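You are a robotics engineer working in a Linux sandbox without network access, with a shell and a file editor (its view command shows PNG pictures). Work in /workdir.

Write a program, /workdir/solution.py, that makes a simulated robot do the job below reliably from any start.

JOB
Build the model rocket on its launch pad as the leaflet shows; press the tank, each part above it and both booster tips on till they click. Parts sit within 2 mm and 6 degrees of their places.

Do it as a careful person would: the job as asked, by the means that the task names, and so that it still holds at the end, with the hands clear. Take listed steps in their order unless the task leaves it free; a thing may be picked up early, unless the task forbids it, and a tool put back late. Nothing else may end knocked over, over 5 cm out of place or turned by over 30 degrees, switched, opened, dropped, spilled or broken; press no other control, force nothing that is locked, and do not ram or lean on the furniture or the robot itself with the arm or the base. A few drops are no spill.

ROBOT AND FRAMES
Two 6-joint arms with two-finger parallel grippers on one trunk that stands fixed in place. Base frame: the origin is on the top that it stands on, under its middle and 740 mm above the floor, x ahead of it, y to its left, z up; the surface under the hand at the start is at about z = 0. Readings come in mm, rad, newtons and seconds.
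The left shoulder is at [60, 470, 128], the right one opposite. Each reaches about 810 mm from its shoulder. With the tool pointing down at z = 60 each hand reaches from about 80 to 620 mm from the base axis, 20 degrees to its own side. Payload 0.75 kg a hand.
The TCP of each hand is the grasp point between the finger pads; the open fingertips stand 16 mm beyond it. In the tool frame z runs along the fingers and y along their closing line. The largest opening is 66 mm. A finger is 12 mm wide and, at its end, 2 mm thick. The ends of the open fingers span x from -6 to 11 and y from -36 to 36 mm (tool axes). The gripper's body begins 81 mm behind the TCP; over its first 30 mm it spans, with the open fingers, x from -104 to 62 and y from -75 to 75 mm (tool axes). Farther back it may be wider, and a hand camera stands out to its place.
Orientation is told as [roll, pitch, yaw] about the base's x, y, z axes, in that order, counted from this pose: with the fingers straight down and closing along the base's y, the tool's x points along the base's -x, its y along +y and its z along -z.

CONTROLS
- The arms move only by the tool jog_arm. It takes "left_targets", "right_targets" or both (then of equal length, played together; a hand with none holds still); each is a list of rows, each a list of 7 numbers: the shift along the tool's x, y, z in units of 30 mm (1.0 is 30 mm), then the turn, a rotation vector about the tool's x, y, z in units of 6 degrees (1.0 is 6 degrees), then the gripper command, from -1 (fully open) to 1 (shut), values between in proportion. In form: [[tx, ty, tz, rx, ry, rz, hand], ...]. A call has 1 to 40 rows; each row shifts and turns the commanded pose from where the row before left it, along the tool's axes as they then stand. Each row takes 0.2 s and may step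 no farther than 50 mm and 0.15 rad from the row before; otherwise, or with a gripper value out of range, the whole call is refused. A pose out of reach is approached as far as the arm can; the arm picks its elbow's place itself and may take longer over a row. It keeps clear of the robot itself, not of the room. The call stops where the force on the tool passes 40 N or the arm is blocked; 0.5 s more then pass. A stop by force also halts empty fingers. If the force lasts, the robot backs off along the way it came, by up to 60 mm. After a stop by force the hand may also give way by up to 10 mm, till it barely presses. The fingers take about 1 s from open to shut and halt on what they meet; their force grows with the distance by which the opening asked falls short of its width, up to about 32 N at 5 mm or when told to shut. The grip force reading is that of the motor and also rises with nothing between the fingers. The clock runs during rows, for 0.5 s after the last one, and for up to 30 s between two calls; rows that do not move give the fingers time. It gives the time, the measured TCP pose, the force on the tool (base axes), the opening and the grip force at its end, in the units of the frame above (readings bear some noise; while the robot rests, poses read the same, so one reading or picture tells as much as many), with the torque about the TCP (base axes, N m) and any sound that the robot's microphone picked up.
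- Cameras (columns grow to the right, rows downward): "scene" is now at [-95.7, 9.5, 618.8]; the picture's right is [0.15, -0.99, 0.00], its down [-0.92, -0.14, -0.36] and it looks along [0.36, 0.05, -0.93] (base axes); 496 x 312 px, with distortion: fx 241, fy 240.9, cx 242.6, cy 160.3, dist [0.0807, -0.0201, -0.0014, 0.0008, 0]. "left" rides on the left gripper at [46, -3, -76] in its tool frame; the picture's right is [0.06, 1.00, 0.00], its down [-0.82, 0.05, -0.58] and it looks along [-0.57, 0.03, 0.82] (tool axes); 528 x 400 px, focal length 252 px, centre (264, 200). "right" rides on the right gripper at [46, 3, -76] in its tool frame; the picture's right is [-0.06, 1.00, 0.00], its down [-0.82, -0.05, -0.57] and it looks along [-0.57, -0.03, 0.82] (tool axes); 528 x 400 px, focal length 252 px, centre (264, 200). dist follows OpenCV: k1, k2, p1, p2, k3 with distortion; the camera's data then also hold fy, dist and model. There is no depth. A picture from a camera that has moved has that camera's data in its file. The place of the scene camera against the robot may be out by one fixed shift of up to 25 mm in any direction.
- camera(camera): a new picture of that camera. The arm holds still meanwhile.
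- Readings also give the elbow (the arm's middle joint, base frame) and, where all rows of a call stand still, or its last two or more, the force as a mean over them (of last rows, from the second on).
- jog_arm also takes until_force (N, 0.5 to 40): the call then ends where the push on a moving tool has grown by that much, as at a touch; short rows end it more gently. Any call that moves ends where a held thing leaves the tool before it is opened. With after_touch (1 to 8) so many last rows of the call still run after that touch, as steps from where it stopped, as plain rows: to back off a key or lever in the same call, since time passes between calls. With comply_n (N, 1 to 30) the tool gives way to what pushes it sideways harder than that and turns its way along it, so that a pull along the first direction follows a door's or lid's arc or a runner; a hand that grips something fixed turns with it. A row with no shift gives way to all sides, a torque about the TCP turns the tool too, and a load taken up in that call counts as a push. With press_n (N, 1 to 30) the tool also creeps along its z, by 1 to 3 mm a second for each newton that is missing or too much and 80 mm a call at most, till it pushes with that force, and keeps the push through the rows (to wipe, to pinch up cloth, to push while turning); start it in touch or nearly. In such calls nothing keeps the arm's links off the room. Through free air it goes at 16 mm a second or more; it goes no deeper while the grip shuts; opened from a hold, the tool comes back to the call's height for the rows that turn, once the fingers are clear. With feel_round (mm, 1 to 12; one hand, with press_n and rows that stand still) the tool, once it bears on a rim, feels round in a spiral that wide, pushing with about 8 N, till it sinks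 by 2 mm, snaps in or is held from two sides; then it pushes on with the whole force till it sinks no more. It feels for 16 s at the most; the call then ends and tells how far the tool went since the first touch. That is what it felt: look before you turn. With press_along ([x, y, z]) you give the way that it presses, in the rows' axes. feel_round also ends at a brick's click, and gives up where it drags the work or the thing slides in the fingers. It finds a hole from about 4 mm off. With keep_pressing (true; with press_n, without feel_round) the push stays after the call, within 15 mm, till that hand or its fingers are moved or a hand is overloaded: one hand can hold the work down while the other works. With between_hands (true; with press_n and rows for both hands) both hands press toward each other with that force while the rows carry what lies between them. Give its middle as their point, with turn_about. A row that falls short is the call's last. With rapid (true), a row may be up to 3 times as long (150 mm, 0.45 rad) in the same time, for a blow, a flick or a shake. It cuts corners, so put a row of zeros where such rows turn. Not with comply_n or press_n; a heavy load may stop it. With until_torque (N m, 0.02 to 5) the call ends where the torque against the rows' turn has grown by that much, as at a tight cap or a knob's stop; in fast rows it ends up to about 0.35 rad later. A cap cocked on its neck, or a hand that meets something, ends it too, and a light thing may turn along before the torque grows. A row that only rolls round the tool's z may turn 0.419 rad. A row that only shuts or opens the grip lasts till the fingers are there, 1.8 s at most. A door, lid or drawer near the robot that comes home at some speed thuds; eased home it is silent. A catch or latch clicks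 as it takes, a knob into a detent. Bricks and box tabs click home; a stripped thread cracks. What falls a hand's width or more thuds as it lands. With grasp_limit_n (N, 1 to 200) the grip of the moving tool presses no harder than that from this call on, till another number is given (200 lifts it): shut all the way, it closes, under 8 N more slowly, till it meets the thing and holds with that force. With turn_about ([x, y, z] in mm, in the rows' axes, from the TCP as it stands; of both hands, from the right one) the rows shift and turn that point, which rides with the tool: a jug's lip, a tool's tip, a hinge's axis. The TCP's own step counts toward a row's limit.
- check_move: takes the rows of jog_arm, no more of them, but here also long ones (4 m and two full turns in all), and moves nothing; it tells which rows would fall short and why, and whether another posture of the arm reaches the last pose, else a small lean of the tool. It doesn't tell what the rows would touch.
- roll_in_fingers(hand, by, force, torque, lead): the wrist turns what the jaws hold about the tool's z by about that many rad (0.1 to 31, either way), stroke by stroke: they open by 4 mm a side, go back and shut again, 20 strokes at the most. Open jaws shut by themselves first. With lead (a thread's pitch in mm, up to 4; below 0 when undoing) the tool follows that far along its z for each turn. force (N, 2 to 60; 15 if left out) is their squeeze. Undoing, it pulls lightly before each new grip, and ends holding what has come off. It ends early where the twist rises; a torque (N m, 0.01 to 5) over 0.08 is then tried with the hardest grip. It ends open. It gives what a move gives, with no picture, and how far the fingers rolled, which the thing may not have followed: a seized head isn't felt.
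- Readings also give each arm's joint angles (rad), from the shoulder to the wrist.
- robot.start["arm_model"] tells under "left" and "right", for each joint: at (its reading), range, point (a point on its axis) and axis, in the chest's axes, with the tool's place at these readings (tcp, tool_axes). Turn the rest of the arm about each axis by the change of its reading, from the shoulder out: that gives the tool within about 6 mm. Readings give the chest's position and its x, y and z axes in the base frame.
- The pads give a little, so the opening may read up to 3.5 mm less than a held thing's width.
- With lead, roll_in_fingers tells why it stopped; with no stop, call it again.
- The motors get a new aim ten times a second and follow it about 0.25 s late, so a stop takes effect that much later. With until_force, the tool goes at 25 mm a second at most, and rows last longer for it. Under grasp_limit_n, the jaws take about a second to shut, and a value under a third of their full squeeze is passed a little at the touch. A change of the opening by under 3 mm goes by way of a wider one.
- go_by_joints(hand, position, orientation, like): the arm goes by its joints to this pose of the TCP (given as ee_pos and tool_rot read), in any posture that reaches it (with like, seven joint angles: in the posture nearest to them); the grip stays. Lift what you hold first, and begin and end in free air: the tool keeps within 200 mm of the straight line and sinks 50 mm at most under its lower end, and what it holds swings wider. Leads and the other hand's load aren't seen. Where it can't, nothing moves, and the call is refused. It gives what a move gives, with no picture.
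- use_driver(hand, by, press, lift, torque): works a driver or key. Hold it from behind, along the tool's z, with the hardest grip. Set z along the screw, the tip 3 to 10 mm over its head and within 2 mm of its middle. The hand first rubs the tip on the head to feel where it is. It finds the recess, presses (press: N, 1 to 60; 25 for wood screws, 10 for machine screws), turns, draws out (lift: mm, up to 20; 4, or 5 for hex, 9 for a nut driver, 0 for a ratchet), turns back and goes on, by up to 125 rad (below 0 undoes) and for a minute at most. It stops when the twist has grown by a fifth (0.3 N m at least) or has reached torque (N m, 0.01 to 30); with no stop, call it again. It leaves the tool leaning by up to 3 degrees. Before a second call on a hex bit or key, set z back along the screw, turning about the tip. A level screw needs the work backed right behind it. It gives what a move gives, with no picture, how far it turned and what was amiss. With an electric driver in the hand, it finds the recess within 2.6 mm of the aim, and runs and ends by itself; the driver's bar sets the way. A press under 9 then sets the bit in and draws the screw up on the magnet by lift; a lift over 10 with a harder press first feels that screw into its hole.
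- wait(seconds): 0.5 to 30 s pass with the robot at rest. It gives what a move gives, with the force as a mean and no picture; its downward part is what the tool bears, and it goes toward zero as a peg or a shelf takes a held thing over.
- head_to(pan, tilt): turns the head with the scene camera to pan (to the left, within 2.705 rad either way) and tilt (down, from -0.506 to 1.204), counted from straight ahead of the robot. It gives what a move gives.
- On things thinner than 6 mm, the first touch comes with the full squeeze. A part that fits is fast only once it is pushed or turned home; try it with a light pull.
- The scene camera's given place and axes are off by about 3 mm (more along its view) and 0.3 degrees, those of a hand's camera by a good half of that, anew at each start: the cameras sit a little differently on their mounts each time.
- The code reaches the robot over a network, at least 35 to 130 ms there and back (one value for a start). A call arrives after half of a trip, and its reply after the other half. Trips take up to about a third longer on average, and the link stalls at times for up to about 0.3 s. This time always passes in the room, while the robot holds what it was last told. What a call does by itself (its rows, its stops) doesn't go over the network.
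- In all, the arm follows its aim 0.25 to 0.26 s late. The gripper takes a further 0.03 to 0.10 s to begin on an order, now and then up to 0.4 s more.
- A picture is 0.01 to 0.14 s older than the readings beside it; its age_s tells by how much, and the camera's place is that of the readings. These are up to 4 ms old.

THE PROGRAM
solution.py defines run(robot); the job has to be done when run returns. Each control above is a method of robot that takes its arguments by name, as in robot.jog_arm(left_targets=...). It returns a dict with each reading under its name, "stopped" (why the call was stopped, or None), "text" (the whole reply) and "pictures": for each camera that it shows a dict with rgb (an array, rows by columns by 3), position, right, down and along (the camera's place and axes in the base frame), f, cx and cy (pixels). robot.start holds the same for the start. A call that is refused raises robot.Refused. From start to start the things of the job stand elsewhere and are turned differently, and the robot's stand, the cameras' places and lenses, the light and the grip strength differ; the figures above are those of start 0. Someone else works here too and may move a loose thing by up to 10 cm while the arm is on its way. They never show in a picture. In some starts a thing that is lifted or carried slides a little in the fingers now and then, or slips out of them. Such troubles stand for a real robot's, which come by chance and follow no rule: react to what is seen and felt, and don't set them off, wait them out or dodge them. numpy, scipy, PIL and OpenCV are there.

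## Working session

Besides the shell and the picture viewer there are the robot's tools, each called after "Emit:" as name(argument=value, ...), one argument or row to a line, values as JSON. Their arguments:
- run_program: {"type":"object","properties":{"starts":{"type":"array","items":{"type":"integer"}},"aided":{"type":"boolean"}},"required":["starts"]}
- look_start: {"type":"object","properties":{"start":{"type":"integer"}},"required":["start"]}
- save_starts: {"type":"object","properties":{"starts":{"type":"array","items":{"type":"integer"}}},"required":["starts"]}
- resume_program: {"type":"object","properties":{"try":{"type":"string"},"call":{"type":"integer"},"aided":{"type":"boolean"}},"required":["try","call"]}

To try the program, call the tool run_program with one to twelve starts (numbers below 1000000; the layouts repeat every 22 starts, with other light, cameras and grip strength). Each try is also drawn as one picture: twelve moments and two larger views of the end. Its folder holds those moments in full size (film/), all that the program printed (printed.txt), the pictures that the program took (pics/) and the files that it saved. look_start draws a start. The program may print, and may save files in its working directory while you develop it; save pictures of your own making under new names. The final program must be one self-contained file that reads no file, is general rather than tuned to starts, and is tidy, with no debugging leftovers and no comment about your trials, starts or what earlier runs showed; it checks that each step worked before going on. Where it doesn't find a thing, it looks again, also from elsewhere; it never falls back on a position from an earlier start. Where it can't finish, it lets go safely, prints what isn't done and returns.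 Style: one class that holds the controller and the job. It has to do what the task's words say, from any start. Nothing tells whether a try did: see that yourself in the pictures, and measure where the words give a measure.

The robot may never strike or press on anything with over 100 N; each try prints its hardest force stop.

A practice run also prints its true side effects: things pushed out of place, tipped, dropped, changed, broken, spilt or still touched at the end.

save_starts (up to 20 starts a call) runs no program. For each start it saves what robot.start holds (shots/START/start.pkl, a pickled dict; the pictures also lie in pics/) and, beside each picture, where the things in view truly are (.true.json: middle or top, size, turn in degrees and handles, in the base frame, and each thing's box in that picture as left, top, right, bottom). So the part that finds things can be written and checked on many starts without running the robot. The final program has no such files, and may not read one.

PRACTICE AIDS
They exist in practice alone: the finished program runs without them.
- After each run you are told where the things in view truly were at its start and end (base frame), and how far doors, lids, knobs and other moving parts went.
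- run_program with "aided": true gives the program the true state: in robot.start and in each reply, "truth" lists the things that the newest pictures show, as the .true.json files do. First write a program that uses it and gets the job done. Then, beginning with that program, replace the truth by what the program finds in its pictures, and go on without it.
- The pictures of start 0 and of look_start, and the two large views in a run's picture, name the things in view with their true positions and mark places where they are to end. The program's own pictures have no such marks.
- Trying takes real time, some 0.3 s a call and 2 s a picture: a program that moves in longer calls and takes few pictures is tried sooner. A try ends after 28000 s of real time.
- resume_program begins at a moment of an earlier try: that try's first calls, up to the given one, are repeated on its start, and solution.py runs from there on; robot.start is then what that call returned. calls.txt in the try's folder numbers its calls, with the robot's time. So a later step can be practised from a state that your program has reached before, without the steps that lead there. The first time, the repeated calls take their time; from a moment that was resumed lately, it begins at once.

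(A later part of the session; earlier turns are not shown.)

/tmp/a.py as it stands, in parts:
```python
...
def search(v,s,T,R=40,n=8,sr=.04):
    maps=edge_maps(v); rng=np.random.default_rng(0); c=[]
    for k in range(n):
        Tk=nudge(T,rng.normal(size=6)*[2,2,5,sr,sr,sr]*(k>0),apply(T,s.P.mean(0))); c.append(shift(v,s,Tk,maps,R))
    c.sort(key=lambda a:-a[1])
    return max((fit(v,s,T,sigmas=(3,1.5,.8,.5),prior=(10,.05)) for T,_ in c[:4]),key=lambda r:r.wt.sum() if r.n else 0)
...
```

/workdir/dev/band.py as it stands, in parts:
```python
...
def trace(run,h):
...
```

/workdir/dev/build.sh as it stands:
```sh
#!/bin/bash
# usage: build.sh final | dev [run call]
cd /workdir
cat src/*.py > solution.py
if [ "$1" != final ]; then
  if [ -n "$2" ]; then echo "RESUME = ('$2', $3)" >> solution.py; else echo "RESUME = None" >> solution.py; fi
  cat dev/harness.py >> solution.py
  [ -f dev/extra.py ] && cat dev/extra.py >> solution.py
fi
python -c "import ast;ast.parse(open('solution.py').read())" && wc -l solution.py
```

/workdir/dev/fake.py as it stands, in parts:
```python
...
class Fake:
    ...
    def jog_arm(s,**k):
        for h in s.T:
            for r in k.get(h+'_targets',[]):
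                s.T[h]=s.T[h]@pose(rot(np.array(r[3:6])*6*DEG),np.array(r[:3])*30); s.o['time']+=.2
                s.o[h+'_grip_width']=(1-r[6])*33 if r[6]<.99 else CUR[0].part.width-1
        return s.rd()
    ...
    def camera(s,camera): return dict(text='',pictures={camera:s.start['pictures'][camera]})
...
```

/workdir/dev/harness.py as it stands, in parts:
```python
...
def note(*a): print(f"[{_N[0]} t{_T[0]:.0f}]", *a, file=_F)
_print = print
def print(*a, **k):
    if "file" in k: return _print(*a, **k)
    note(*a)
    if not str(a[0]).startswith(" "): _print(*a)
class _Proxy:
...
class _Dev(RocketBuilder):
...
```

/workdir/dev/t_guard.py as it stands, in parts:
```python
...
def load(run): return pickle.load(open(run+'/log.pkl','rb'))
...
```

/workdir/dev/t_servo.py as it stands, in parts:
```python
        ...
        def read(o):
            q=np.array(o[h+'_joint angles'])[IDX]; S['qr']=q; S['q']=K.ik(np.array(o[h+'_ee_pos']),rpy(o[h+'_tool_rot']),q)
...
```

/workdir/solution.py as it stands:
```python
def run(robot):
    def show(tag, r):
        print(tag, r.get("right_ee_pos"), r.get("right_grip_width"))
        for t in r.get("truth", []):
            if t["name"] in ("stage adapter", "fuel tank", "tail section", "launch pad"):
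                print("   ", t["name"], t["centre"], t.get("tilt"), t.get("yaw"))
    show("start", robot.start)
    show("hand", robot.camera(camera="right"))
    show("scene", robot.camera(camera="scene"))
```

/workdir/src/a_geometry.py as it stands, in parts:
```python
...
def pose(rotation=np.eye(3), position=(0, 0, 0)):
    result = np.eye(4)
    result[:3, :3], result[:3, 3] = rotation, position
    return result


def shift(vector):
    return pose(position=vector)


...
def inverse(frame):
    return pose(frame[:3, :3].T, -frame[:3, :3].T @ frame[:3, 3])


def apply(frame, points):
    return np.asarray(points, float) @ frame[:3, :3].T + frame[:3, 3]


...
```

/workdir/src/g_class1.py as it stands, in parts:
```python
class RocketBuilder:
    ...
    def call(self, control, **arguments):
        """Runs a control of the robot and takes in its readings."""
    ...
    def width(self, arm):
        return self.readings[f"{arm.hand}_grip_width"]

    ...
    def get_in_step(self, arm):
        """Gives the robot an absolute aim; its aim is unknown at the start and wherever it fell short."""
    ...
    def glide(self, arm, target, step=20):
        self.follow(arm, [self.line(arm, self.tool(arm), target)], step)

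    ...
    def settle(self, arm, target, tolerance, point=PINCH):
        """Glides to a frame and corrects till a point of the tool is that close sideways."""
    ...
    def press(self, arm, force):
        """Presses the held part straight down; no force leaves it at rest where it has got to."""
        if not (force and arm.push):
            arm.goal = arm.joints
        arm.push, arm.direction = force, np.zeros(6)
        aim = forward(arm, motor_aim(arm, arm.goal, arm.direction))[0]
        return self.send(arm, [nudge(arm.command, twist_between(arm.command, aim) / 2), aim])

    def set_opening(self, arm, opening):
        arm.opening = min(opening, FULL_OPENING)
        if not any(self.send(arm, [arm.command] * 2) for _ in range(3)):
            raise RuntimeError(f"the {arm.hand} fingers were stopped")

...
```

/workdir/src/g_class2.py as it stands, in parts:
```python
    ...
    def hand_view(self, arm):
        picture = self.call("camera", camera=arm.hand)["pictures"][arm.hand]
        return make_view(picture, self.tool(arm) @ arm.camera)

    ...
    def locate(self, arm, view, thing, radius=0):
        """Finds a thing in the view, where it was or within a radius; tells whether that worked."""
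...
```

```bash
cd /workdir/dev; cat > t_snaps.py <<'EOF'
import pickle,glob,numpy as np,re,collections
np.set_printoptions(suppress=True,precision=1,linewidth=200)
rows=collections.defaultdict(list); kinds=collections.Counter()
for run in sorted(glob.glob('/workdir/runs/0*_*')):
    try: log=pickle.load(open(run+'/log.pkl','rb')); tr=open(run+'/trace.txt').read()
    except Exception: continue
    calls={e[1]:e for e in log if e[0]=='call'}
    for e in calls.values():
        t=e[4].get('text','')
        if 'heard' in t: kinds[(e[2],re.search(r'heard.*',t)[0][:40])]+=1
    if run.split('/')[-1]<'012': continue
    for m in re.finditer(r'\[(\d+) t\d+\]  click (.*?) (True|False) (\S+)',tr):
        n=int(m[1]); e=calls[n]; h='left' if 'left_targets' in e[3] else 'right'
        z=lambda k: calls[k][4][h+'_ee_pos'][2]
        if m[3]=='True':
            s=[k for k in range(n-9,n+1) if k in calls and 'snap' in calls[k][4]['text']]
            if not s: continue
            s=s[-1]
            try: rows[m[2]].append((z(s-2)-z(n),z(s-1)-z(n),z(s)-z(n),float(m[4]),run[-13:],s))
            except Exception: pass
        else: print('no click',run[-13:],n,m[2],m[4])
print(kinds)
for k,v in rows.items():
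    a=np.array([r[:4] for r in v]); print(k,len(v),'before',np.percentile(a[:,1],[0,2,5,10,25,50,75,100]),'final',np.percentile(a[:,3],[0,5,50,95,100]), 'stall',np.percentile(a[:,1]+a[:,3],[0,5,10,50,95,100]))
    for r in sorted(v,key=lambda r:r[1])[:6]: print('   ',np.array(r[:4]),r[4:])
EOF
python t_snaps.py
```

```text
no click ns/014_start2 346 tip 8.3
no click s/023_start35 407 tip -6.7
no click s/023_start35 427 tip -2.4
no click s/023_start35 449 tip -3.3
no click s/023_start35 472 tip -3.2
no click s/023_start35 495 tip -2.3
no click s/023_start35 519 tip -3.7
no click s/023_start35 560 tip -3.0
no click s/023_start35 579 tip -3.4
no click s/023_start35 598 tip 2.8
no click s/023_start35 615 tip 2.3
no click s/023_start35 633 tip 3.0
no click s/023_start35 652 tip 2.2
no click s/023_start35 705 tip -18.7
no click s/023_start35 728 tip -18.6
no click s/023_start35 748 tip -18.5
no click s/023_start35 765 tip -18.6
no click s/023_start35 784 tip 3.0
no click s/023_start35 802 tip -0.6
no click s/023_start35 851 tip -18.1
no click s/023_start35 868 tip -18.1
no click s/023_start35 885 tip -18.3
no click s/023_start35 904 tip -18.0
no click s/023_start35 922 tip -17.9
no click s/023_start35 942 tip -18.0
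no click s/023_start35 991 tip -18.4
no click s/023_start35 1011 tip -18.2
no click s/023_start35 1031 tip -16.1
no click s/023_start35 1052 tip -18.2
no click s/023_start35 1070 tip -17.9
no click s/023_start35 1092 tip -17.8
no click s/023_start35 1144 tip -18.8
no click s/023_start35 1162 tip -18.7
no click s/023_start35 1179 tip -18.5
no click s/023_start35 1200 tip -18.7
no click s/023_start35 1218 tip -19.2
no click s/023_start35 1237 tip -19.0
no click s/023_start35 1288 tip -18.7
no click s/023_start35 1306 tip -19.0
no click s/023_start35 1327 tip -19.4
no click s/023_start35 1346 tip -19.0
no click s/023_start35 1365 tip -18.9
no click s/023_start35 1386 tip -19.2
no click s/023_start35 1436 tip -17.7
no click s/023_start35 1455 tip -17.4
no click s/023_start35 1473 tip -16.9
no click s/023_start35 1491 tip -17.3
no click s/023_start35 1513 tip -17.5
no click s/023_start35 1532 tip -17.6
no click s/023_start35 1589 tip -16.7
no click s/023_start35 1608 tip -16.4
no click s/023_start35 1630 tip -17.9
no click s/023_start35 1648 tip -17.0
no click s/023_start35 1665 tip -17.9
no click s/023_start35 1682 tip -17.5
no click s/023_start35 1731 tip -17.7
no click s/023_start35 1748 tip -17.4
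no click s/023_start35 1768 tip -17.1
no click s/023_start35 1785 tip -17.3
no click s/023_start35 1805 tip -16.8
no click s/023_start35 1826 tip -17.2
no click s/023_start35 1875 tip -18.3
no click s/023_start35 1892 tip -18.3
no click s/023_start35 1909 tip -18.3
no click s/023_start35 1926 tip -18.2
no click s/023_start35 1946 tip -17.9
no click s/023_start35 1963 tip -18.4
no click s/023_start35 2022 tip -11.9
no click s/023_start35 2039 tip -13.7
no click s/023_start35 2058 tip -14.2
no click s/023_start35 2077 tip -13.2
no click s/023_start35 2096 tip -12.8
no click s/023_start35 2114 tip -14.3
no click s/023_start35 2179 tip -17.7
no click s/023_start35 2197 tip -17.7
no click s/023_start35 2219 tip -17.7
no click s/023_start35 2236 tip -18.0
no click s/023_start35 2254 tip -18.4
no click s/023_start35 2271 tip -17.6
no click s/023_start35 2321 tip -17.4
no click s/023_start35 2340 tip -17.4
no click s/023_start35 2357 tip -17.8
no click s/023_start35 2381 tip -17.5
no click s/023_start35 2398 tip -18.2
no click s/023_start35 2416 tip -17.8
no click /026_start102 507 adapter -1.0
no click /026_start102 514 adapter 15.4
no click /026_start102 521 adapter 15.9
no click /026_start102 536 adapter 3.1
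Counter({('jog_arm', 'heard: snap'): 418, ('jog_arm', 'heard: thud'): 4})
tank 67 before [0.  0.2 0.7 1.  1.2 1.6 2.2 3.8] final [-1.2 -0.5  0.3  1.1  2. ] stall [0.2 0.7 0.9 1.8 3.8 4.6]
    [ 2.7  0.  -1.   1.9] ('s/023_start63', 284)
    [ 3.8  0.1 -0.8  2. ] ('s/015_start23', 259)
    [ 2.2  0.5 -0.1  0.2] ('s/023_start55', 250)
    [ 2.7  0.6  0.  -0.4] ('s/015_start34', 247)
    [2.8 0.8 0.1 0.3] ('s/014_start11', 202)
    [5.9 0.8 0.  0.4] ('s/021_start59', 284)
tip 135 before [-2.8  0.4  1.5  1.8  2.5  3.5  4.   5.8] final [-10.5  -3.1  -0.1   1.6   4.4] stall [-6.3 -0.3  1.   3.2  5.3  6. ]
    [ 0.9 -2.8 -5.1  4.4] ('s/015_start17', 404)
    [ 0.1 -0.5 -1.2 -2.5] ('ns/014_start4', 374)
    [ 3.4  0.3 -0.7  2.2] ('s/023_start54', 397)
    [2.  0.4 0.2 0.7] ('s/015_start34', 409)
    [ 1.8  0.6 -0.5 -5.3] ('ns/014_start4', 337)
    [ 5.   1.3 -0.1 -0.5] ('s/026_start68', 360)
adapter 66 before [1.2 1.4 1.7 2.  3.4 3.9 4.2 5. ] final [-2.7 -1.4 -0.6  0.4  0.8] stall [-1.3  1.4  1.7  3.1  4.3  4.6]
    [ 4.1  1.2  0.1 -0.5] ('s/023_start75', 487)
    [ 1.7  1.4  0.2 -2.7] ('s/025_start35', 460)
    [5.1 1.4 0.2 0.4] ('s/026_start79', 448)
    [ 4.9  1.7 -0.1 -0.1] ('s/017_start24', 486)
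    [ 4.8  1.7  0.6 -0.3] ('s/017_start33', 422)
    [3.7 1.9 0.3 0.1] ('s/023_start61', 612)
upper stage 65 before [0.6 0.7 0.7 1.  1.1 1.4 1.9 4.6] final [-1.1 -0.4  0.2  0.9  2.7] stall [0.2 0.8 1.2 1.6 3.8 5.2]
    [2.3 0.6 0.  0.9] ('s/026_start82', 538)
    [ 4.   0.7 -0.5  0.8] ('s/026_start69', 498)
    [ 2.   0.7 -0.1  0.8] ('s/026_start74', 492)
    [2.5 0.7 0.  0.1] ('s/015_start17', 483)
    [4.8 0.9 0.  0.3] ('s/015_start16', 516)
    [ 2.6  0.9  0.2 -0.1] ('s/026_start73', 498)
nose 64 before [0.6 0.7 0.8 0.8 1.1 1.7 2.7 6.1] final [-1.  -0.8 -0.1  0.6  0.9] stall [0.  0.4 0.5 1.8 4.9 6. ]
    [ 3.1  0.6 -0.2  0.2] ('s/021_start53', 597)
    [ 5.8  0.7 -0.3  0.7] ('ns/014_start1', 433)
    [ 4.7  0.8  0.1 -0.3] ('s/014_start11', 428)
    [ 3.8  0.8 -0.1  0.2] ('ns/014_start2', 465)
    [ 4.6  0.8  0.  -0.5] ('s/017_start36', 529)
    [ 5.7  0.8 -0.1 -0.8] ('s/017_start27', 536)
```

```bash
cd /workdir; python - <<'EOF'
import pickle,numpy as np
np.set_printoptions(suppress=True,precision=2,linewidth=200)
log=pickle.load(open('runs/026_start67/log.pkl','rb'))
c={e[1]:e for e in log if e[0]=='call'}
for n in (447,448,449,451,453):
    print(n); print(np.array(c[n][3]['right_targets']))
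print(c[450][3]); print(c[453][4]['text'])
rows=np.array(c[453][3]['right_targets']).tolist()
open('solution.py','w').write(f'''
ROWS={rows}
def run(robot):
    def show(tag, r):
        print(tag, r.get("right_ee_pos"), r.get("right_grip_width"), [l for l in r.get("text","").split("\\n") if "heard" in l])
        for t in r.get("truth", []):
            if t["name"] in ("stage adapter", "launch pad"):
                print("   ", t["name"], t["centre"], t.get("tilt"), t.get("yaw"))
    show("move", robot.jog_arm(right_targets=ROWS))
    show("scene", robot.camera(camera="scene"))
''')
EOF
```

```text
447
[[-0.06 -0.1  -0.51  0.18 -0.34  0.04  1.  ]
 [-0.08 -0.1  -0.51  0.18 -0.34  0.04  1.  ]]
448
[[ 0.    0.    0.    0.    0.    0.   -0.94]
 [ 0.    0.    0.    0.    0.    0.   -0.94]]
449
[[-0.06  0.04 -0.33 -0.06 -0.02 -0.06 -0.94]
 [-0.02 -0.   -0.41 -0.06  0.07  0.01 -0.94]
 [ 0.   -0.02 -0.4  -0.    0.    0.02 -0.94]
 [ 0.   -0.01 -0.17 -0.   -0.    0.01 -0.94]]
451
[[ 0.  0.  0.  0.  0.  0. -1.]
 [ 0.  0.  0.  0.  0.  0. -1.]]
453
[[-0.05 -0.08 -0.34  0.01  0.07  0.02 -1.  ]
 [-0.01 -0.04 -0.6   0.01 -0.01  0.04 -1.  ]
 [ 0.01 -0.01 -0.25 -0.01 -0.    0.02 -1.  ]
 [ 0.6  -0.55 -0.43  0.09 -0.15  0.6  -1.  ]
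 [ 0.79 -0.84 -0.14  0.02  0.06  0.8  -1.  ]
 [ 0.79 -0.84 -0.13  0.02  0.06  0.81 -1.  ]
 [ 0.8  -0.83 -0.11  0.02  0.06  0.83 -1.  ]
 [ 0.8  -0.83 -0.09  0.02  0.06  0.84 -1.  ]
 [ 0.8  -0.83 -0.07  0.02  0.06  0.86 -1.  ]
 [ 0.81 -0.83 -0.05  0.02  0.06  0.88 -1.  ]
 [ 0.81 -0.82 -0.03  0.02  0.06  0.9  -1.  ]
 [ 0.82 -0.82 -0.01  0.02  0.06  0.92 -1.  ]
 [ 0.82 -0.81  0.02  0.02  0.06  0.94 -1.  ]
 [ 0.83 -0.8   0.05  0.02  0.06  0.97 -1.  ]
 [ 0.84 -0.8   0.09  0.02  0.06  1.   -1.  ]
 [ 0.84 -0.79  0.12  0.02  0.06  1.03 -1.  ]
 [ 0.85 -0.77  0.16  0.02  0.07  1.06 -1.  ]
 [ 0.85 -0.76  0.21  0.02  0.07  1.09 -1.  ]
 [ 0.85 -0.74  0.26  0.02  0.07  1.13 -1.  ]
 [ 0.86 -0.72  0.31  0.03  0.07  1.17 -1.  ]
 [ 0.58 -0.5   0.25  0.02  0.05  0.84 -1.  ]
 [ 0.24 -0.21  0.12  0.01  0.02  0.36 -1.  ]]
{'hand': 'right', 'position': [148.9126407779823, 29.796551482082293, 207.6166385220252], 'orientation': [-0.06584007268266512, -0.02118599031431523, 1.8640739867182679], 'like': [1.414, 0.546, 0.0, 0.892, -0.051, 1.686, -0.457]}
time: 630.2
left_ee_pos: [289.8, 472.4, 234.8]
left_tool_rot: [0.012, 0.001, 0.002]
left_wrist_force: [1.0, -0.7, 0.6]
left_ft_torque: [-0.02, 0.02, 0.04]
left_grip_width: 65.7
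left_gripper_force: 0.1
left_joint angles: [0.0, -0.426, 0.0, 1.969, -0.012, 1.602, 0.002]
left_elbow: [-10.4, 469.4, 427.0]
right_ee_pos: [298.8, -475.2, 235.1]
right_tool_rot: [-0.05, -0.012, 0.079]
right_wrist_force: [6.1, 0.8, 3.6]
right_ft_torque: [0.07, 0.12, 0.07]
right_grip_width: 64.5
right_gripper_force: 0.0
right_joint angles: [0.019, -0.407, 0.0, 1.953, -0.049, 1.581, -0.059]
right_elbow: [-5.5, -469.8, 426.3]
right joints allow a turn about the tool's z of: [2.967, -2.967]
chest position: [0.1, 0.1, 127.8]
chest axes: [[1.0, 0.0, 0.0], [0.0, 1.0, 0.0], [0.0, 0.0, 1.0]]
head pan, tilt: [-0.002, 1.199]
heard: thud
```

Emit:
resume_program(
  try="026_start67",
  call=451,
  aided=true,
)

```text
start 67: the program ran to its end; ended at 631 s after 2 calls; force stops 0; side effects: none; picture: runs/028_start67/film.png
truly, at the start (base frame, mm): launch pad middle [156.0, 17.0, 18.0], turned -93.0 degrees; tail section middle [15.0, -143.0, 36.0], turned 9.0 degrees; fin middle [140.0, 329.0, 32.0], turned 2.0 degrees; fin middle [141.0, 283.0, 32.0], turned 2.0 degrees; fin middle [143.0, 237.0, 32.0], turned 2.0 degrees; fin middle [144.0, 191.0, 32.0], turned 2.0 degrees; booster middle [305.0, -47.0, 48.0], turned 129.0 degrees; booster middle [319.0, 42.0, 48.0], turned -60.0 degrees; fuel tank middle [155.0, -143.0, 34.0], turned 51.0 degrees; booster tip middle [248.0, 129.0, 15.0], turned -23.0 degrees; booster tip middle [8.0, 199.0, 15.0], turned 144.0 degrees; stage adapter middle [22.0, -290.0, 16.0], turned 90.0 degrees; upper stage middle [270.0, -221.0, 25.0], turned 9.0 degrees; nose cone middle [144.0, -311.0, 24.0], turned -69.0 degrees; leaflet middle [487.0, 3.0, 133.0], turned -84.0 degrees; booster stand middle [244.0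, 295.0, 18.0], turned -90.0 degrees
truly, at the end (base frame, mm): launch pad middle [156.0, 17.0, 18.0], turned -93.0 degrees; tail section middle [156.0, 17.0, 52.0], turned 87.0 degrees; fin middle [125.0, -11.0, 49.0], turned -138.0 degrees; fin middle [242.0, 80.0, 4.0], turned 126.0 degrees; fin middle [128.0, 48.0, 49.0], turned 132.0 degrees; booster middle [154.0, -23.0, 78.0], turned 145.0 degrees; booster middle [158.0, 57.0, 78.0], turned -84.0 degrees; fuel tank middle [156.0, 17.0, 110.0], turned -93.0 degrees; booster tip middle [154.0, -23.0, 133.0], turned -39.0 degrees; booster tip middle [158.0, 57.0, 134.0], turned 174.0 degrees; stage adapter middle [156.0, 17.0, 150.0], turned 90.0 degrees; upper stage middle [270.0, -221.0, 25.0], turned 9.0 degrees; nose cone middle [144.0, -311.0, 24.0], turned -69.0 degrees; booster stand middle [244.0, 295.0, 18.0], turned -90.0 degrees; fin rack middle [140.0, 265.0, 8.0], turned -88.0 degrees
move [298.6, -475.5, 235.3] 64.3 []
    launch pad [156.0, 17.0, 18.0] 0 -93.0
    stage adapter [156.0, 17.0, 150.0] 0 90.0
scene None None []
    launch pad [156.0, 17.0, 18.0] 0 -93.0
    stage adapter [156.0, 17.0, 150.0] 0 90.0
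```

```bash
cd /workdir; cat > dev/extra.py <<'EOF'

def run(robot):
    cv2.setNumThreads(1); r = _Proxy(robot)
    b = _Dev.__new__(_Dev); b.__dict__.update(_pk.load(open(f"/workdir/runs/{RESUME[0]}/state_{RESUME[1]}.pkl", "rb"))); b.robot = r; b.setbacks = (RuntimeError, ValueError, cv2.error, r.Refused); _N[0] = RESUME[1]
    b.readings = {}
    for e in _pk.load(open(f"/workdir/runs/{RESUME[0]}/log.pkl", "rb")):
        if e[0] == "call" and e[1] <= RESUME[1]: b.readings.update(e[4])
    for t in b.things: t.part = PARTS.get(t.kind)
    arm = b.arms[1]; rng = np.random.default_rng(SEED)
    b.get_in_step(arm); b.hand_view(arm)
    def truth():
        d = {t["name"]: t for t in b.readings["truth"]}
        return [(d[k]["centre"], d[k].get("tilt")) for k in ("stage adapter", "launch pad") if k in d]
    try:
        for i, rub in enumerate(RUBS):
            b.hand_view(arm)
            b.locate(arm, b.hand_view(arm), b.rocket, 60) if i % 8 == 0 or rub else None
            grip = inverse(arm.grip)
            seat = b.rocket.frame @ PARTS["adapter"].seats[0]
            want = 1.864 + rng.uniform(-0.3, 0.3)
            tool = pose(rot(UP * want) @ TOOL_DOWN, apply(seat, (0, 0, 11.5 + rng.uniform(-2.5, 1.5)))) @ shift(-PINCH) @ shift((rng.normal(0, 0.7), rng.normal(0, 0.7), 0))
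            b.glide(arm, shift(UP * 14) @ tool); b.settle(arm, tool, 1.5)
            b.set_opening(arm, 0); w = b.width(arm)
            b.press(arm, 12); b.press(arm, 23); b.press(arm, 0); p0 = b.tool(arm)
            b.set_opening(arm, 64); w1 = b.width(arm); p1 = b.tool(arm)
            if rub: b.glide(arm, p0 @ shift((0, rub, 0)))
            p2 = b.tool(arm); t2 = truth()
            b.glide(arm, shift(UP * 14) @ b.tool(arm)); p3 = b.tool(arm)
            note("CYCLE", i, "rub", rub, w, w1, b.width(arm), *[(inverse(p0) @ p)[:3, 3].round(1) for p in (p1, p2, p3)], t2, truth())
            if truth() and truth()[0][0][2] > 153:
                b.hand_view(arm); b.call("camera", camera="scene"); note("STUCK", truth()); _print("stuck", i)
                b.call("wait", seconds=2); note("  after wait", truth())
                b.glide(arm, p0); note("  lowered", truth())
    except Exception: note(_tb.format_exc()); _print(_tb.format_exc()[-150:])
    finally: _pk.dump([e for e in _LOG if e[0] == "call"][-40:], open("log.pkl", "wb"))
SEED = 1
RUBS = [0] * 60 + [4, -4, 5, -5, 6, -6, 7, -7, 8, -8, 9, -9, 10, -10]
EOF
dev/build.sh dev 026_start67 451
```

```text
1938 solution.py
```

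Emit:
resume_program(
  try="026_start67",
  call=451,
  aided=true,
)

```text
start 67: the program ran to its end; ended at 1400 s after 720 calls; force stops 0; side effects: rk adapter is still touched; picture: runs/029_start67/film.png
truly, at the start (base frame, mm): launch pad middle [156.0, 17.0, 18.0], turned -93.0 degrees; tail section middle [15.0, -143.0, 36.0], turned 9.0 degrees; fin middle [140.0, 329.0, 32.0], turned 2.0 degrees; fin middle [141.0, 283.0, 32.0], turned 2.0 degrees; fin middle [143.0, 237.0, 32.0], turned 2.0 degrees; fin middle [144.0, 191.0, 32.0], turned 2.0 degrees; booster middle [305.0, -47.0, 48.0], turned 129.0 degrees; booster middle [319.0, 42.0, 48.0], turned -60.0 degrees; fuel tank middle [155.0, -143.0, 34.0], turned 51.0 degrees; booster tip middle [248.0, 129.0, 15.0], turned -23.0 degrees; booster tip middle [8.0, 199.0, 15.0], turned 144.0 degrees; stage adapter middle [22.0, -290.0, 16.0], turned 90.0 degrees; upper stage middle [270.0, -221.0, 25.0], turned 9.0 degrees; nose cone middle [144.0, -311.0, 24.0], turned -69.0 degrees; leaflet middle [487.0, 3.0, 133.0], turned -84.0 degrees; booster stand middle [244.0, 295.0, 18.0], turned -90.0 degrees
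truly, at the end (base frame, mm): launch pad middle [156.0, 17.0, 18.0], turned -92.0 degrees; tail section middle [156.0, 17.0, 52.0], turned 87.0 degrees; fin middle [125.0, -11.0, 49.0], turned -138.0 degrees; fin middle [242.0, 80.0, 4.0], turned 126.0 degrees; fin middle [184.0, -14.0, 49.0], turned -48.0 degrees; fin middle [128.0, 49.0, 49.0], turned 132.0 degrees; booster middle [154.0, -23.0, 79.0], turned 136.0 degrees; booster middle [159.0, 58.0, 78.0], turned -89.0 degrees; fuel tank middle [157.0, 18.0, 110.0], turned -93.0 degrees; booster tip middle [155.0, -23.0, 134.0], turned -48.0 degrees; booster tip middle [159.0, 58.0, 134.0], turned 169.0 degrees; stage adapter middle [158.0, 18.0, 150.0], turned 89.0 degrees; upper stage middle [270.0, -221.0, 25.0], turned 9.0 degrees; nose cone middle [144.0, -311.0, 24.0], turned -69.0 degrees; fin rack middle [140.0, 265.0, 8.0], turned -88.0 degrees; booster stand middle [244.0, 295.0, 18.0], turned -90.0 degrees
```

```bash
cd /workdir; grep "CYCLE\|STUCK\|after wait\|lowered\|!" runs/029_start67/trace.txt | sed 's/\.0\b//g' | cut -c1-230 | awk 'NR<=6 || NR>52'
```

```text
[463 t637] CYCLE 0 rub 0 49.9 63.6 63.6 [-0.7 -0.4  0.1] [-0.7 -0.4  0.1] [  0.9  -0.8 -11.1] [([156, 18, 150], 1), ([156, 17, 18], 0)] [([156, 18, 150], 1), ([156, 17, 18], 0)]
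[472 t646] CYCLE 1 rub 0 50.4 64.4 64.4 [-0.7 -0.6  0.1] [-0.7 -0.6  0.1] [ -0.2  -0.4 -13.9] [([156, 18, 150], 0), ([156, 17, 18], 0)] [([156, 18, 150], 0), ([156, 17, 18], 0)]
[481 t656] CYCLE 2 rub 0 50.8 64 64 [-0.5  0.6 -0. ] [-0.5  0.6 -0. ] [ -0.2   2.4 -12.7] [([156, 17, 150], 0), ([156, 17, 18], 0)] [([156, 17, 150], 0), ([156, 17, 18], 0)]
[490 t666] CYCLE 3 rub 0 49.7 64.9 64.9 [0.4 0.8 0.2] [0.4 0.8 0.2] [  1.4   1.6 -12.9] [([156, 17, 150], 0), ([156, 17, 18], 0)] [([156, 17, 150], 0), ([156, 17, 18], 0)]
[499 t675] CYCLE 4 rub 0 50.6 64.4 64.4 [ 0.6  1.  -0.1] [ 0.6  1.  -0.1] [  1.7   1.4 -12.7] [([156, 17, 150], 0), ([156, 17, 18], 0)] [([156, 17, 150], 0), ([156, 17, 18], 0)]
[508 t684] CYCLE 5 rub 0 51 63.9 63.9 [ 0.3  1.  -0.3] [ 0.3  1.  -0.3] [  0.8   1.4 -14.6] [([156, 17, 150], 0), ([156, 17, 18], 0)] [([156, 17, 150], 0), ([156, 17, 18], 0)]
[950 t1159] CYCLE 52 rub 0 50.9 63.8 63.8 [ 0.7  0.3 -0.3] [ 0.7  0.3 -0.3] [  1.3   1.2 -11.2] [([156, 17, 150], 0), ([156, 17, 18], 0)] [([156, 17, 150], 0), ([156, 17, 18], 0)]
[959 t1168] CYCLE 53 rub 0 49.7 63.5 63.5 [ 0.6  0.6 -1.5] [ 0.6  0.6 -1.5] [  1.4   1.  -13.6] [([156, 17, 150], 0), ([156, 17, 18], 0)] [([156, 17, 150], 0), ([156, 17, 18], 0)]
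[968 t1178] CYCLE 54 rub 0 50.4 64.4 64.4 [-0.8 -0.  -0.2] [-0.8 -0.  -0.2] [ -0.2   1.5 -12.4] [([156, 17, 150], 0), ([156, 17, 18], 0)] [([156, 17, 150], 0), ([156, 17, 18], 0)]
[977 t1187] CYCLE 55 rub 0 50.9 64.8 64.8 [-0.7  0.7 -0.1] [-0.7  0.7 -0.1] [ 0.6  1.4 -9.2] [([156, 17, 150], 0), ([156, 17, 18], 0)] [([156, 17, 150], 0), ([156, 17, 18], 0)]
[987 t1198] CYCLE 56 rub 0 50.2 64.5 64.5 [ 1.2  0.6 -0.3] [ 1.2  0.6 -0.3] [  1.6   2.6 -14.4] [([156, 17, 150], 0), ([156, 17, 18], 0)] [([156, 17, 150], 0), ([156, 17, 18], 0)]
[996 t1207] CYCLE 57 rub 0 50.5 64.5 64.5 [-0.7  0.7  1.2] [-0.7  0.7  1.2] [ 0.7  0.9 -9.8] [([156, 17, 150], 0), ([156, 17, 18], 0)] [([156, 17, 150], 0), ([156, 17, 18], 0)]
[1005 t1217] CYCLE 58 rub 0 51 63.9 63.9 [-0.1 -0.3 -0.3] [-0.1 -0.3 -0.3] [  0.4   0.1 -12.2] [([156, 17, 150], 0), ([156, 17, 18], 0)] [([156, 17, 150], 0), ([156, 17, 18], 0)]
[1014 t1226] CYCLE 59 rub 0 50.8 64 64 [ 0.1  0.6 -0. ] [ 0.1  0.6 -0. ] [  0.9   1.2 -10.4] [([156, 17, 150], 0), ([156, 17, 18], 0)] [([156, 17, 150], 0), ([156, 17, 18], 0)]
[1025 t1245] CYCLE 60 rub 4 50.9 64.1 64.1 [-0.   0.5  0.1] [-0.6  3.8  0.7] [ -0.3   4.5 -13.1] [([156, 17, 150], 0), ([156, 17, 18], 0)] [([156, 17, 150], 0), ([156, 17, 18], 0)]
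[1036 t1257] CYCLE 61 rub -4 50.6 64.3 64.3 [-0.7  0.5 -0. ] [ 0.3 -3.3  0.3] [  1.1  -4.  -12.9] [([156, 17, 150], 0), ([156, 17, 18], 0)] [([156, 17, 150], 0), ([156, 17, 18], 0)]
[1047 t1269] CYCLE 62 rub 5 50.9 63.8 63.8 [-0.2  0.2 -1.9] [-1.8  5.6  0.2] [ -2.1   6.5 -15.8] [([156, 17, 150], 0), ([156, 17, 18], 0)] [([156, 17, 150], 0), ([156, 17, 18], 0)]
[1058 t1280] CYCLE 63 rub -5 50.6 63.6 63.5 [0.1 1.1 0. ] [ 1.6 -5.   2.3] [ 2.1 -5.7 -8.5] [([156, 17, 150], 0), ([156, 17, 18], 0)] [([157, 17, 150], 0), ([156, 17, 18], 0)]
[1071 t1294] CYCLE 64 rub 6 50.5 64.6 64.6 [-0.   0.3 -0. ] [0.5 6.6 0.6] [  1.7   7.5 -13. ] [([156, 17, 150], 0), ([156, 17, 18], 0)] [([156, 17, 150], 0), ([156, 17, 18], 0)]
[1082 t1305] CYCLE 65 rub -6 50.4 64.7 64.7 [ 0.8  0.7 -0.1] [ 1.8 -5.9  2.3] [ 3.1 -6.1 -8.3] [([156, 17, 150], 0), ([156, 17, 18], 0)] [([156, 17, 150], 0), ([156, 17, 18], 0)]
[1093 t1317] CYCLE 66 rub 7 50.9 63.7 63.6 [0.2 0.5 0.8] [0.5 6.5 2. ] [ 1.9  6.9 -9.5] [([156, 17, 150], 0), ([156, 17, 18], 0)] [([156, 17, 150], 0), ([156, 17, 18], 0)]
[1104 t1328] CYCLE 67 rub -7 51 63.8 63.7 [-0.  -0.5  0.2] [ 0.5 -4.6  1.3] [ 1.3 -4.  -9.1] [([157, 17, 150], 0), ([156, 17, 18], 0)] [([156, 17, 150], 0), ([156, 17, 18], 0)]
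[1116 t1341] CYCLE 68 rub 8 50.9 64.1 64.1 [ 0.6 -0.6  1.8] [1.2 7.1 0.3] [  2.4   7.5 -11.8] [([155, 17, 150], 0), ([156, 17, 18], 0)] [([156, 17, 150], 0), ([156, 17, 18], 0)]
[1127 t1353] CYCLE 69 rub -8 50.7 63.7 64 [-0.1  0.3 -0. ] [ 1.1 -6.4  3.5] [ 2.6 -5.6 -4.7] [([157, 17, 150], 0), ([156, 17, 18], 0)] [([156, 17, 150], 0), ([156, 17, 18], 0)]
[1138 t1364] CYCLE 70 rub 9 50.9 64 63.9 [ 0.3  0.6 -0.3] [-0.2  8.1  0.1] [  0.7   8.4 -16.8] [([155, 16, 150], 0), ([156, 17, 18], 0)] [([155, 17, 150], 1), ([156, 17, 18], 0)]
[1149 t1376] CYCLE 71 rub -9 50.8 63.7 63.6 [-0.3  0.1  0.4] [ 0.2 -7.1  2.4] [ 2.1 -6.4 -8.4] [([157, 18, 150], 0), ([156, 17, 18], 0)] [([156, 17, 150], 0), ([156, 17, 18], 0)]
[1160 t1388] CYCLE 72 rub 10 51.1 64.1 64.2 [ 0.3  0.3 -0.4] [0.5 8.5 0.1] [  2.2   8.2 -12. ] [([154, 16, 150], 1), ([156, 17, 18], 0)] [([155, 17, 150], 1), ([156, 17, 18], 0)]
[1171 t1400] CYCLE 73 rub -10 51 63.9 64 [ 0.4  0.6 -0. ] [-0.3 -8.2  1.3] [  0.7  -7.8 -10.8] [([158, 19, 150], 1), ([156, 17, 18], 0)] [([158, 18, 150], 1), ([156, 17, 18], 0)]
```

```bash
cd /workdir; grep -c STUCK runs/029_start67/trace.txt; grep CYCLE runs/029_start67/trace.txt | awk '{ if ($8!=$9) print }' | sed 's/\.0\b//g' | cut -c1-140; grep CYCLE runs/029_start67/trace.txt | awk '{print $7}' | sort -n | head -5 | tr '\n' ' '; cat src/e_kinematics.py; rm dev/extra.py.bak 2>/dev/null; ls dev
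```

```text
0
[1058 t1280] CYCLE 63 rub -5 50.6 63.6 63.5 [0.1 1.1 0. ] [ 1.6 -5.   2.3] [ 2.1 -5.7 -8.5] [([156, 17, 150], 0), ([156, 17, 18], 0)] [([157
[1093 t1317] CYCLE 66 rub 7 50.9 63.7 63.6 [0.2 0.5 0.8] [0.5 6.5 2. ] [ 1.9  6.9 -9.5] [([156, 17, 150], 0), ([156, 17, 18], 0)] [([156, 17
[1104 t1328] CYCLE 67 rub -7 51 63.8 63.7 [-0.  -0.5  0.2] [ 0.5 -4.6  1.3] [ 1.3 -4.  -9.1] [([157, 17, 150], 0), ([156, 17, 18], 0)] [([15
[1127 t1353] CYCLE 69 rub -8 50.7 63.7 64 [-0.1  0.3 -0. ] [ 1.1 -6.4  3.5] [ 2.6 -5.6 -4.7] [([157, 17, 150], 0), ([156, 17, 18], 0)] [([15
[1138 t1364] CYCLE 70 rub 9 50.9 64 63.9 [ 0.3  0.6 -0.3] [-0.2  8.1  0.1] [  0.7   8.4 -16.8] [([155, 16, 150], 0), ([156, 17, 18], 0)] [([
[1149 t1376] CYCLE 71 rub -9 50.8 63.7 63.6 [-0.3  0.1  0.4] [ 0.2 -7.1  2.4] [ 2.1 -6.4 -8.4] [([157, 18, 150], 0), ([156, 17, 18], 0)] [([
[1160 t1388] CYCLE 72 rub 10 51.1 64.1 64.2 [ 0.3  0.3 -0.4] [0.5 8.5 0.1] [  2.2   8.2 -12. ] [([154, 16, 150], 1), ([156, 17, 18], 0)] [([
[1171 t1400] CYCLE 73 rub -10 51 63.9 64 [ 0.4  0.6 -0. ] [-0.3 -8.2  1.3] [  0.7  -7.8 -10.8] [([158, 19, 150], 1), ([156, 17, 18], 0)] [([
49.6 49.6 49.7 49.7 49.8 # -------------------------------------------------------------------------------- kinematics

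JOINTS = [0, 1, 3, 4, 5, 6]              # the robot lists seven joints, of which these move
UPPER_ARM_ELEVATION = 1.3748             # with the shoulder joint at zero
JOINT_AXES = np.eye(3)[[2, 1, 1, 0, 1, 0]]
TOOL_AHEAD = rot((0, -np.pi / 2, 0)) @ TOOL_DOWN
SAFE_WRIST_BEND = 0.35
FULL_OPENING = 66.0
JOINT_STIFFNESS = np.array([150, 260, 230, 60, 60, 30])      # N m per rad
LARGEST_BIAS = np.array([0.015, 0.013, 0.018, 0.015, 0.02, 0.025])


def read_frame(readings, hand):
    turn = Rotation.from_euler("xyz", readings[f"{hand}_tool_rot"]).as_matrix()
    return pose(turn @ TOOL_DOWN, readings[f"{hand}_ee_pos"])


def jog_rows(frames, opening):
    """The rows of jog_arm that lead from each of these tool frames to the next."""
    steps = [inverse(start) @ end for start, end in zip(frames, frames[1:])]
    grip = 1 - 2 * opening / FULL_OPENING
    return [np.r_[step[:3, 3] / 30, rotvec(step[:3, :3]) / (6 * DEG), grip].tolist() for step in steps]


def forward(arm, joints):
    """The tool frame, the places of the joints, and the Jacobian about the TCP."""
    upper, fore, hand = arm.lengths
    angles = joints - np.array([0, UPPER_ARM_ELEVATION, np.pi / 2 - UPPER_ARM_ELEVATION, 0, 0, 0])
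    turn, place, axes, places = np.eye(3), arm.shoulder, [], []
    for axis, angle, link in zip(JOINT_AXES, angles, (0, upper, fore, 0, 0, hand)):
        axes.append(turn @ axis)
        places.append(place)
        turn = turn @ rot(axis * angle)
        place = place + link * turn[:, 0]
    axes, places = np.array(axes), np.array(places)
    return pose(turn @ TOOL_AHEAD, place), places, np.c_[np.cross(axes, place - places), axes].T


def backward(arm, tool):
    """Joints for a tool frame, and how much reach is left; beyond reach the wrist is drawn in."""
    upper, fore, hand = arm.lengths
    x, y, z = tool[:3, 3] - hand * tool[:3, 2] - arm.shoulder
    farthest = np.sqrt(max((upper + fore - 4) ** 2 - z * z, 1e4))
    radial = min(np.hypot(x, y), farthest)
    span = np.hypot(radial, z)
    lift = np.arctan2(z, radial) + np.arccos(min((upper ** 2 + span ** 2 - fore ** 2) / (2 * upper * span), 1))
    slope = np.arctan2(z - upper * np.sin(lift), radial - upper * np.cos(lift))
    waist = np.arctan2(y, x)
    wrist = rot((0, slope, 0)) @ rot((0, 0, -waist)) @ tool[:3, :3] @ TOOL_AHEAD.T
    joints = np.array([waist, UPPER_ARM_ELEVATION - lift, np.pi / 2 - slope - UPPER_ARM_ELEVATION + lift,
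                       np.arctan2(wrist[1, 0], -wrist[2, 0]), np.arccos(np.clip(wrist[0, 0], -1, 1)),
                       np.arctan2(wrist[0, 1], wrist[0, 2])])
    return joints, farthest - np.hypot(x, y)


def gravity_levers(arm, joints):
    """Per joint, the lever (m) on which the hand's weight turns it forward."""
    tool, _, jacobian = forward(arm, joints)
    return -(jacobian[2] + np.cross(jacobian[3:].T, -110 * tool[:3, 2])[:, 2]) / 1000


def true_tool(arm, joints):
    """Where the tool truly is at these joint readings, and its Jacobian for the arm's errors."""
    levers = gravity_levers(arm, joints)
    offsets, flex, mount = arm.errors.reshape(3, 6)
    tool, _, jacobian = forward(arm, joints + offsets + flex * levers)
    mounting = np.kron(np.eye(2), tool[:3, :3])
    return tool @ pose(rot(mount[3:]), mount[:3]), np.hstack([jacobian, jacobian * levers, mounting])


def joints_for(arm, tool):
    """The joint readings at which the tool truly is at this frame, and the reach that is left."""
    offsets, flex, mount = arm.errors.reshape(3, 6)
    joints, spare = backward(arm, tool @ inverse(pose(rot(mount[3:]), mount[:3])))
    return joints - offsets - flex * gravity_levers(arm, joints - offsets), spare


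def motor_aim(arm, joints, direction):
    """The aim that brings the soft joints here against weight and friction, moving that way,
    and presses the held part straight down with the arm's push."""
    levers = gravity_levers(arm, joints)
    sag = levers * (0, 0.044, 0.030, 0.05, 0.12, 0)
    friction = np.array([0.005, 0.027 * abs(levers[1]), 0.006, 0.002, 0.003, 0.005])
    aim = joints - sag + friction * direction + arm.bias
    if arm.push:
        tool, _, jacobian = forward(arm, joints)
        sinking = -(jacobian.T @ carried_to(tool[:3, :3] @ arm.grip[:3, 3]).T)[:, 2] / 1000
        aim += arm.push * sinking / JOINT_STIFFNESS
    return aim


aims.py
band.py
band2.py
band3.py
base0.py
build.sh
calib.py
calls.py
colstats.py
ed.py
errmodel.py
extra.py
extra_drop.py
extra_fins.py
extra_weak.py
fake.py
gather.py
guard.py
guard_fit.py
guard_fit2.py
guard_fit3.py
harness.py
kin0.py
layouts.py
mk_grips.py
mk_tips.py
padfits.pkl
parts0.py
probe_guard.py
scan.py
sheet.py
show.py
t_cover.py
t_cover2.py
t_fall.py
t_fin.py
t_fit.py
t_grip.py
t_grip_show.py
t_guard.py
t_held.py
t_leanstat.py
t_loc.py
t_one.py
t_plan.py
t_release.py
t_replay.py
t_scene.py
t_scenes.py
t_servo.py
t_sight.py
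t_slides.py
t_snaps.py
t_spot.py
t_swing.py
t_tip.py
util.py
vis0.py
```

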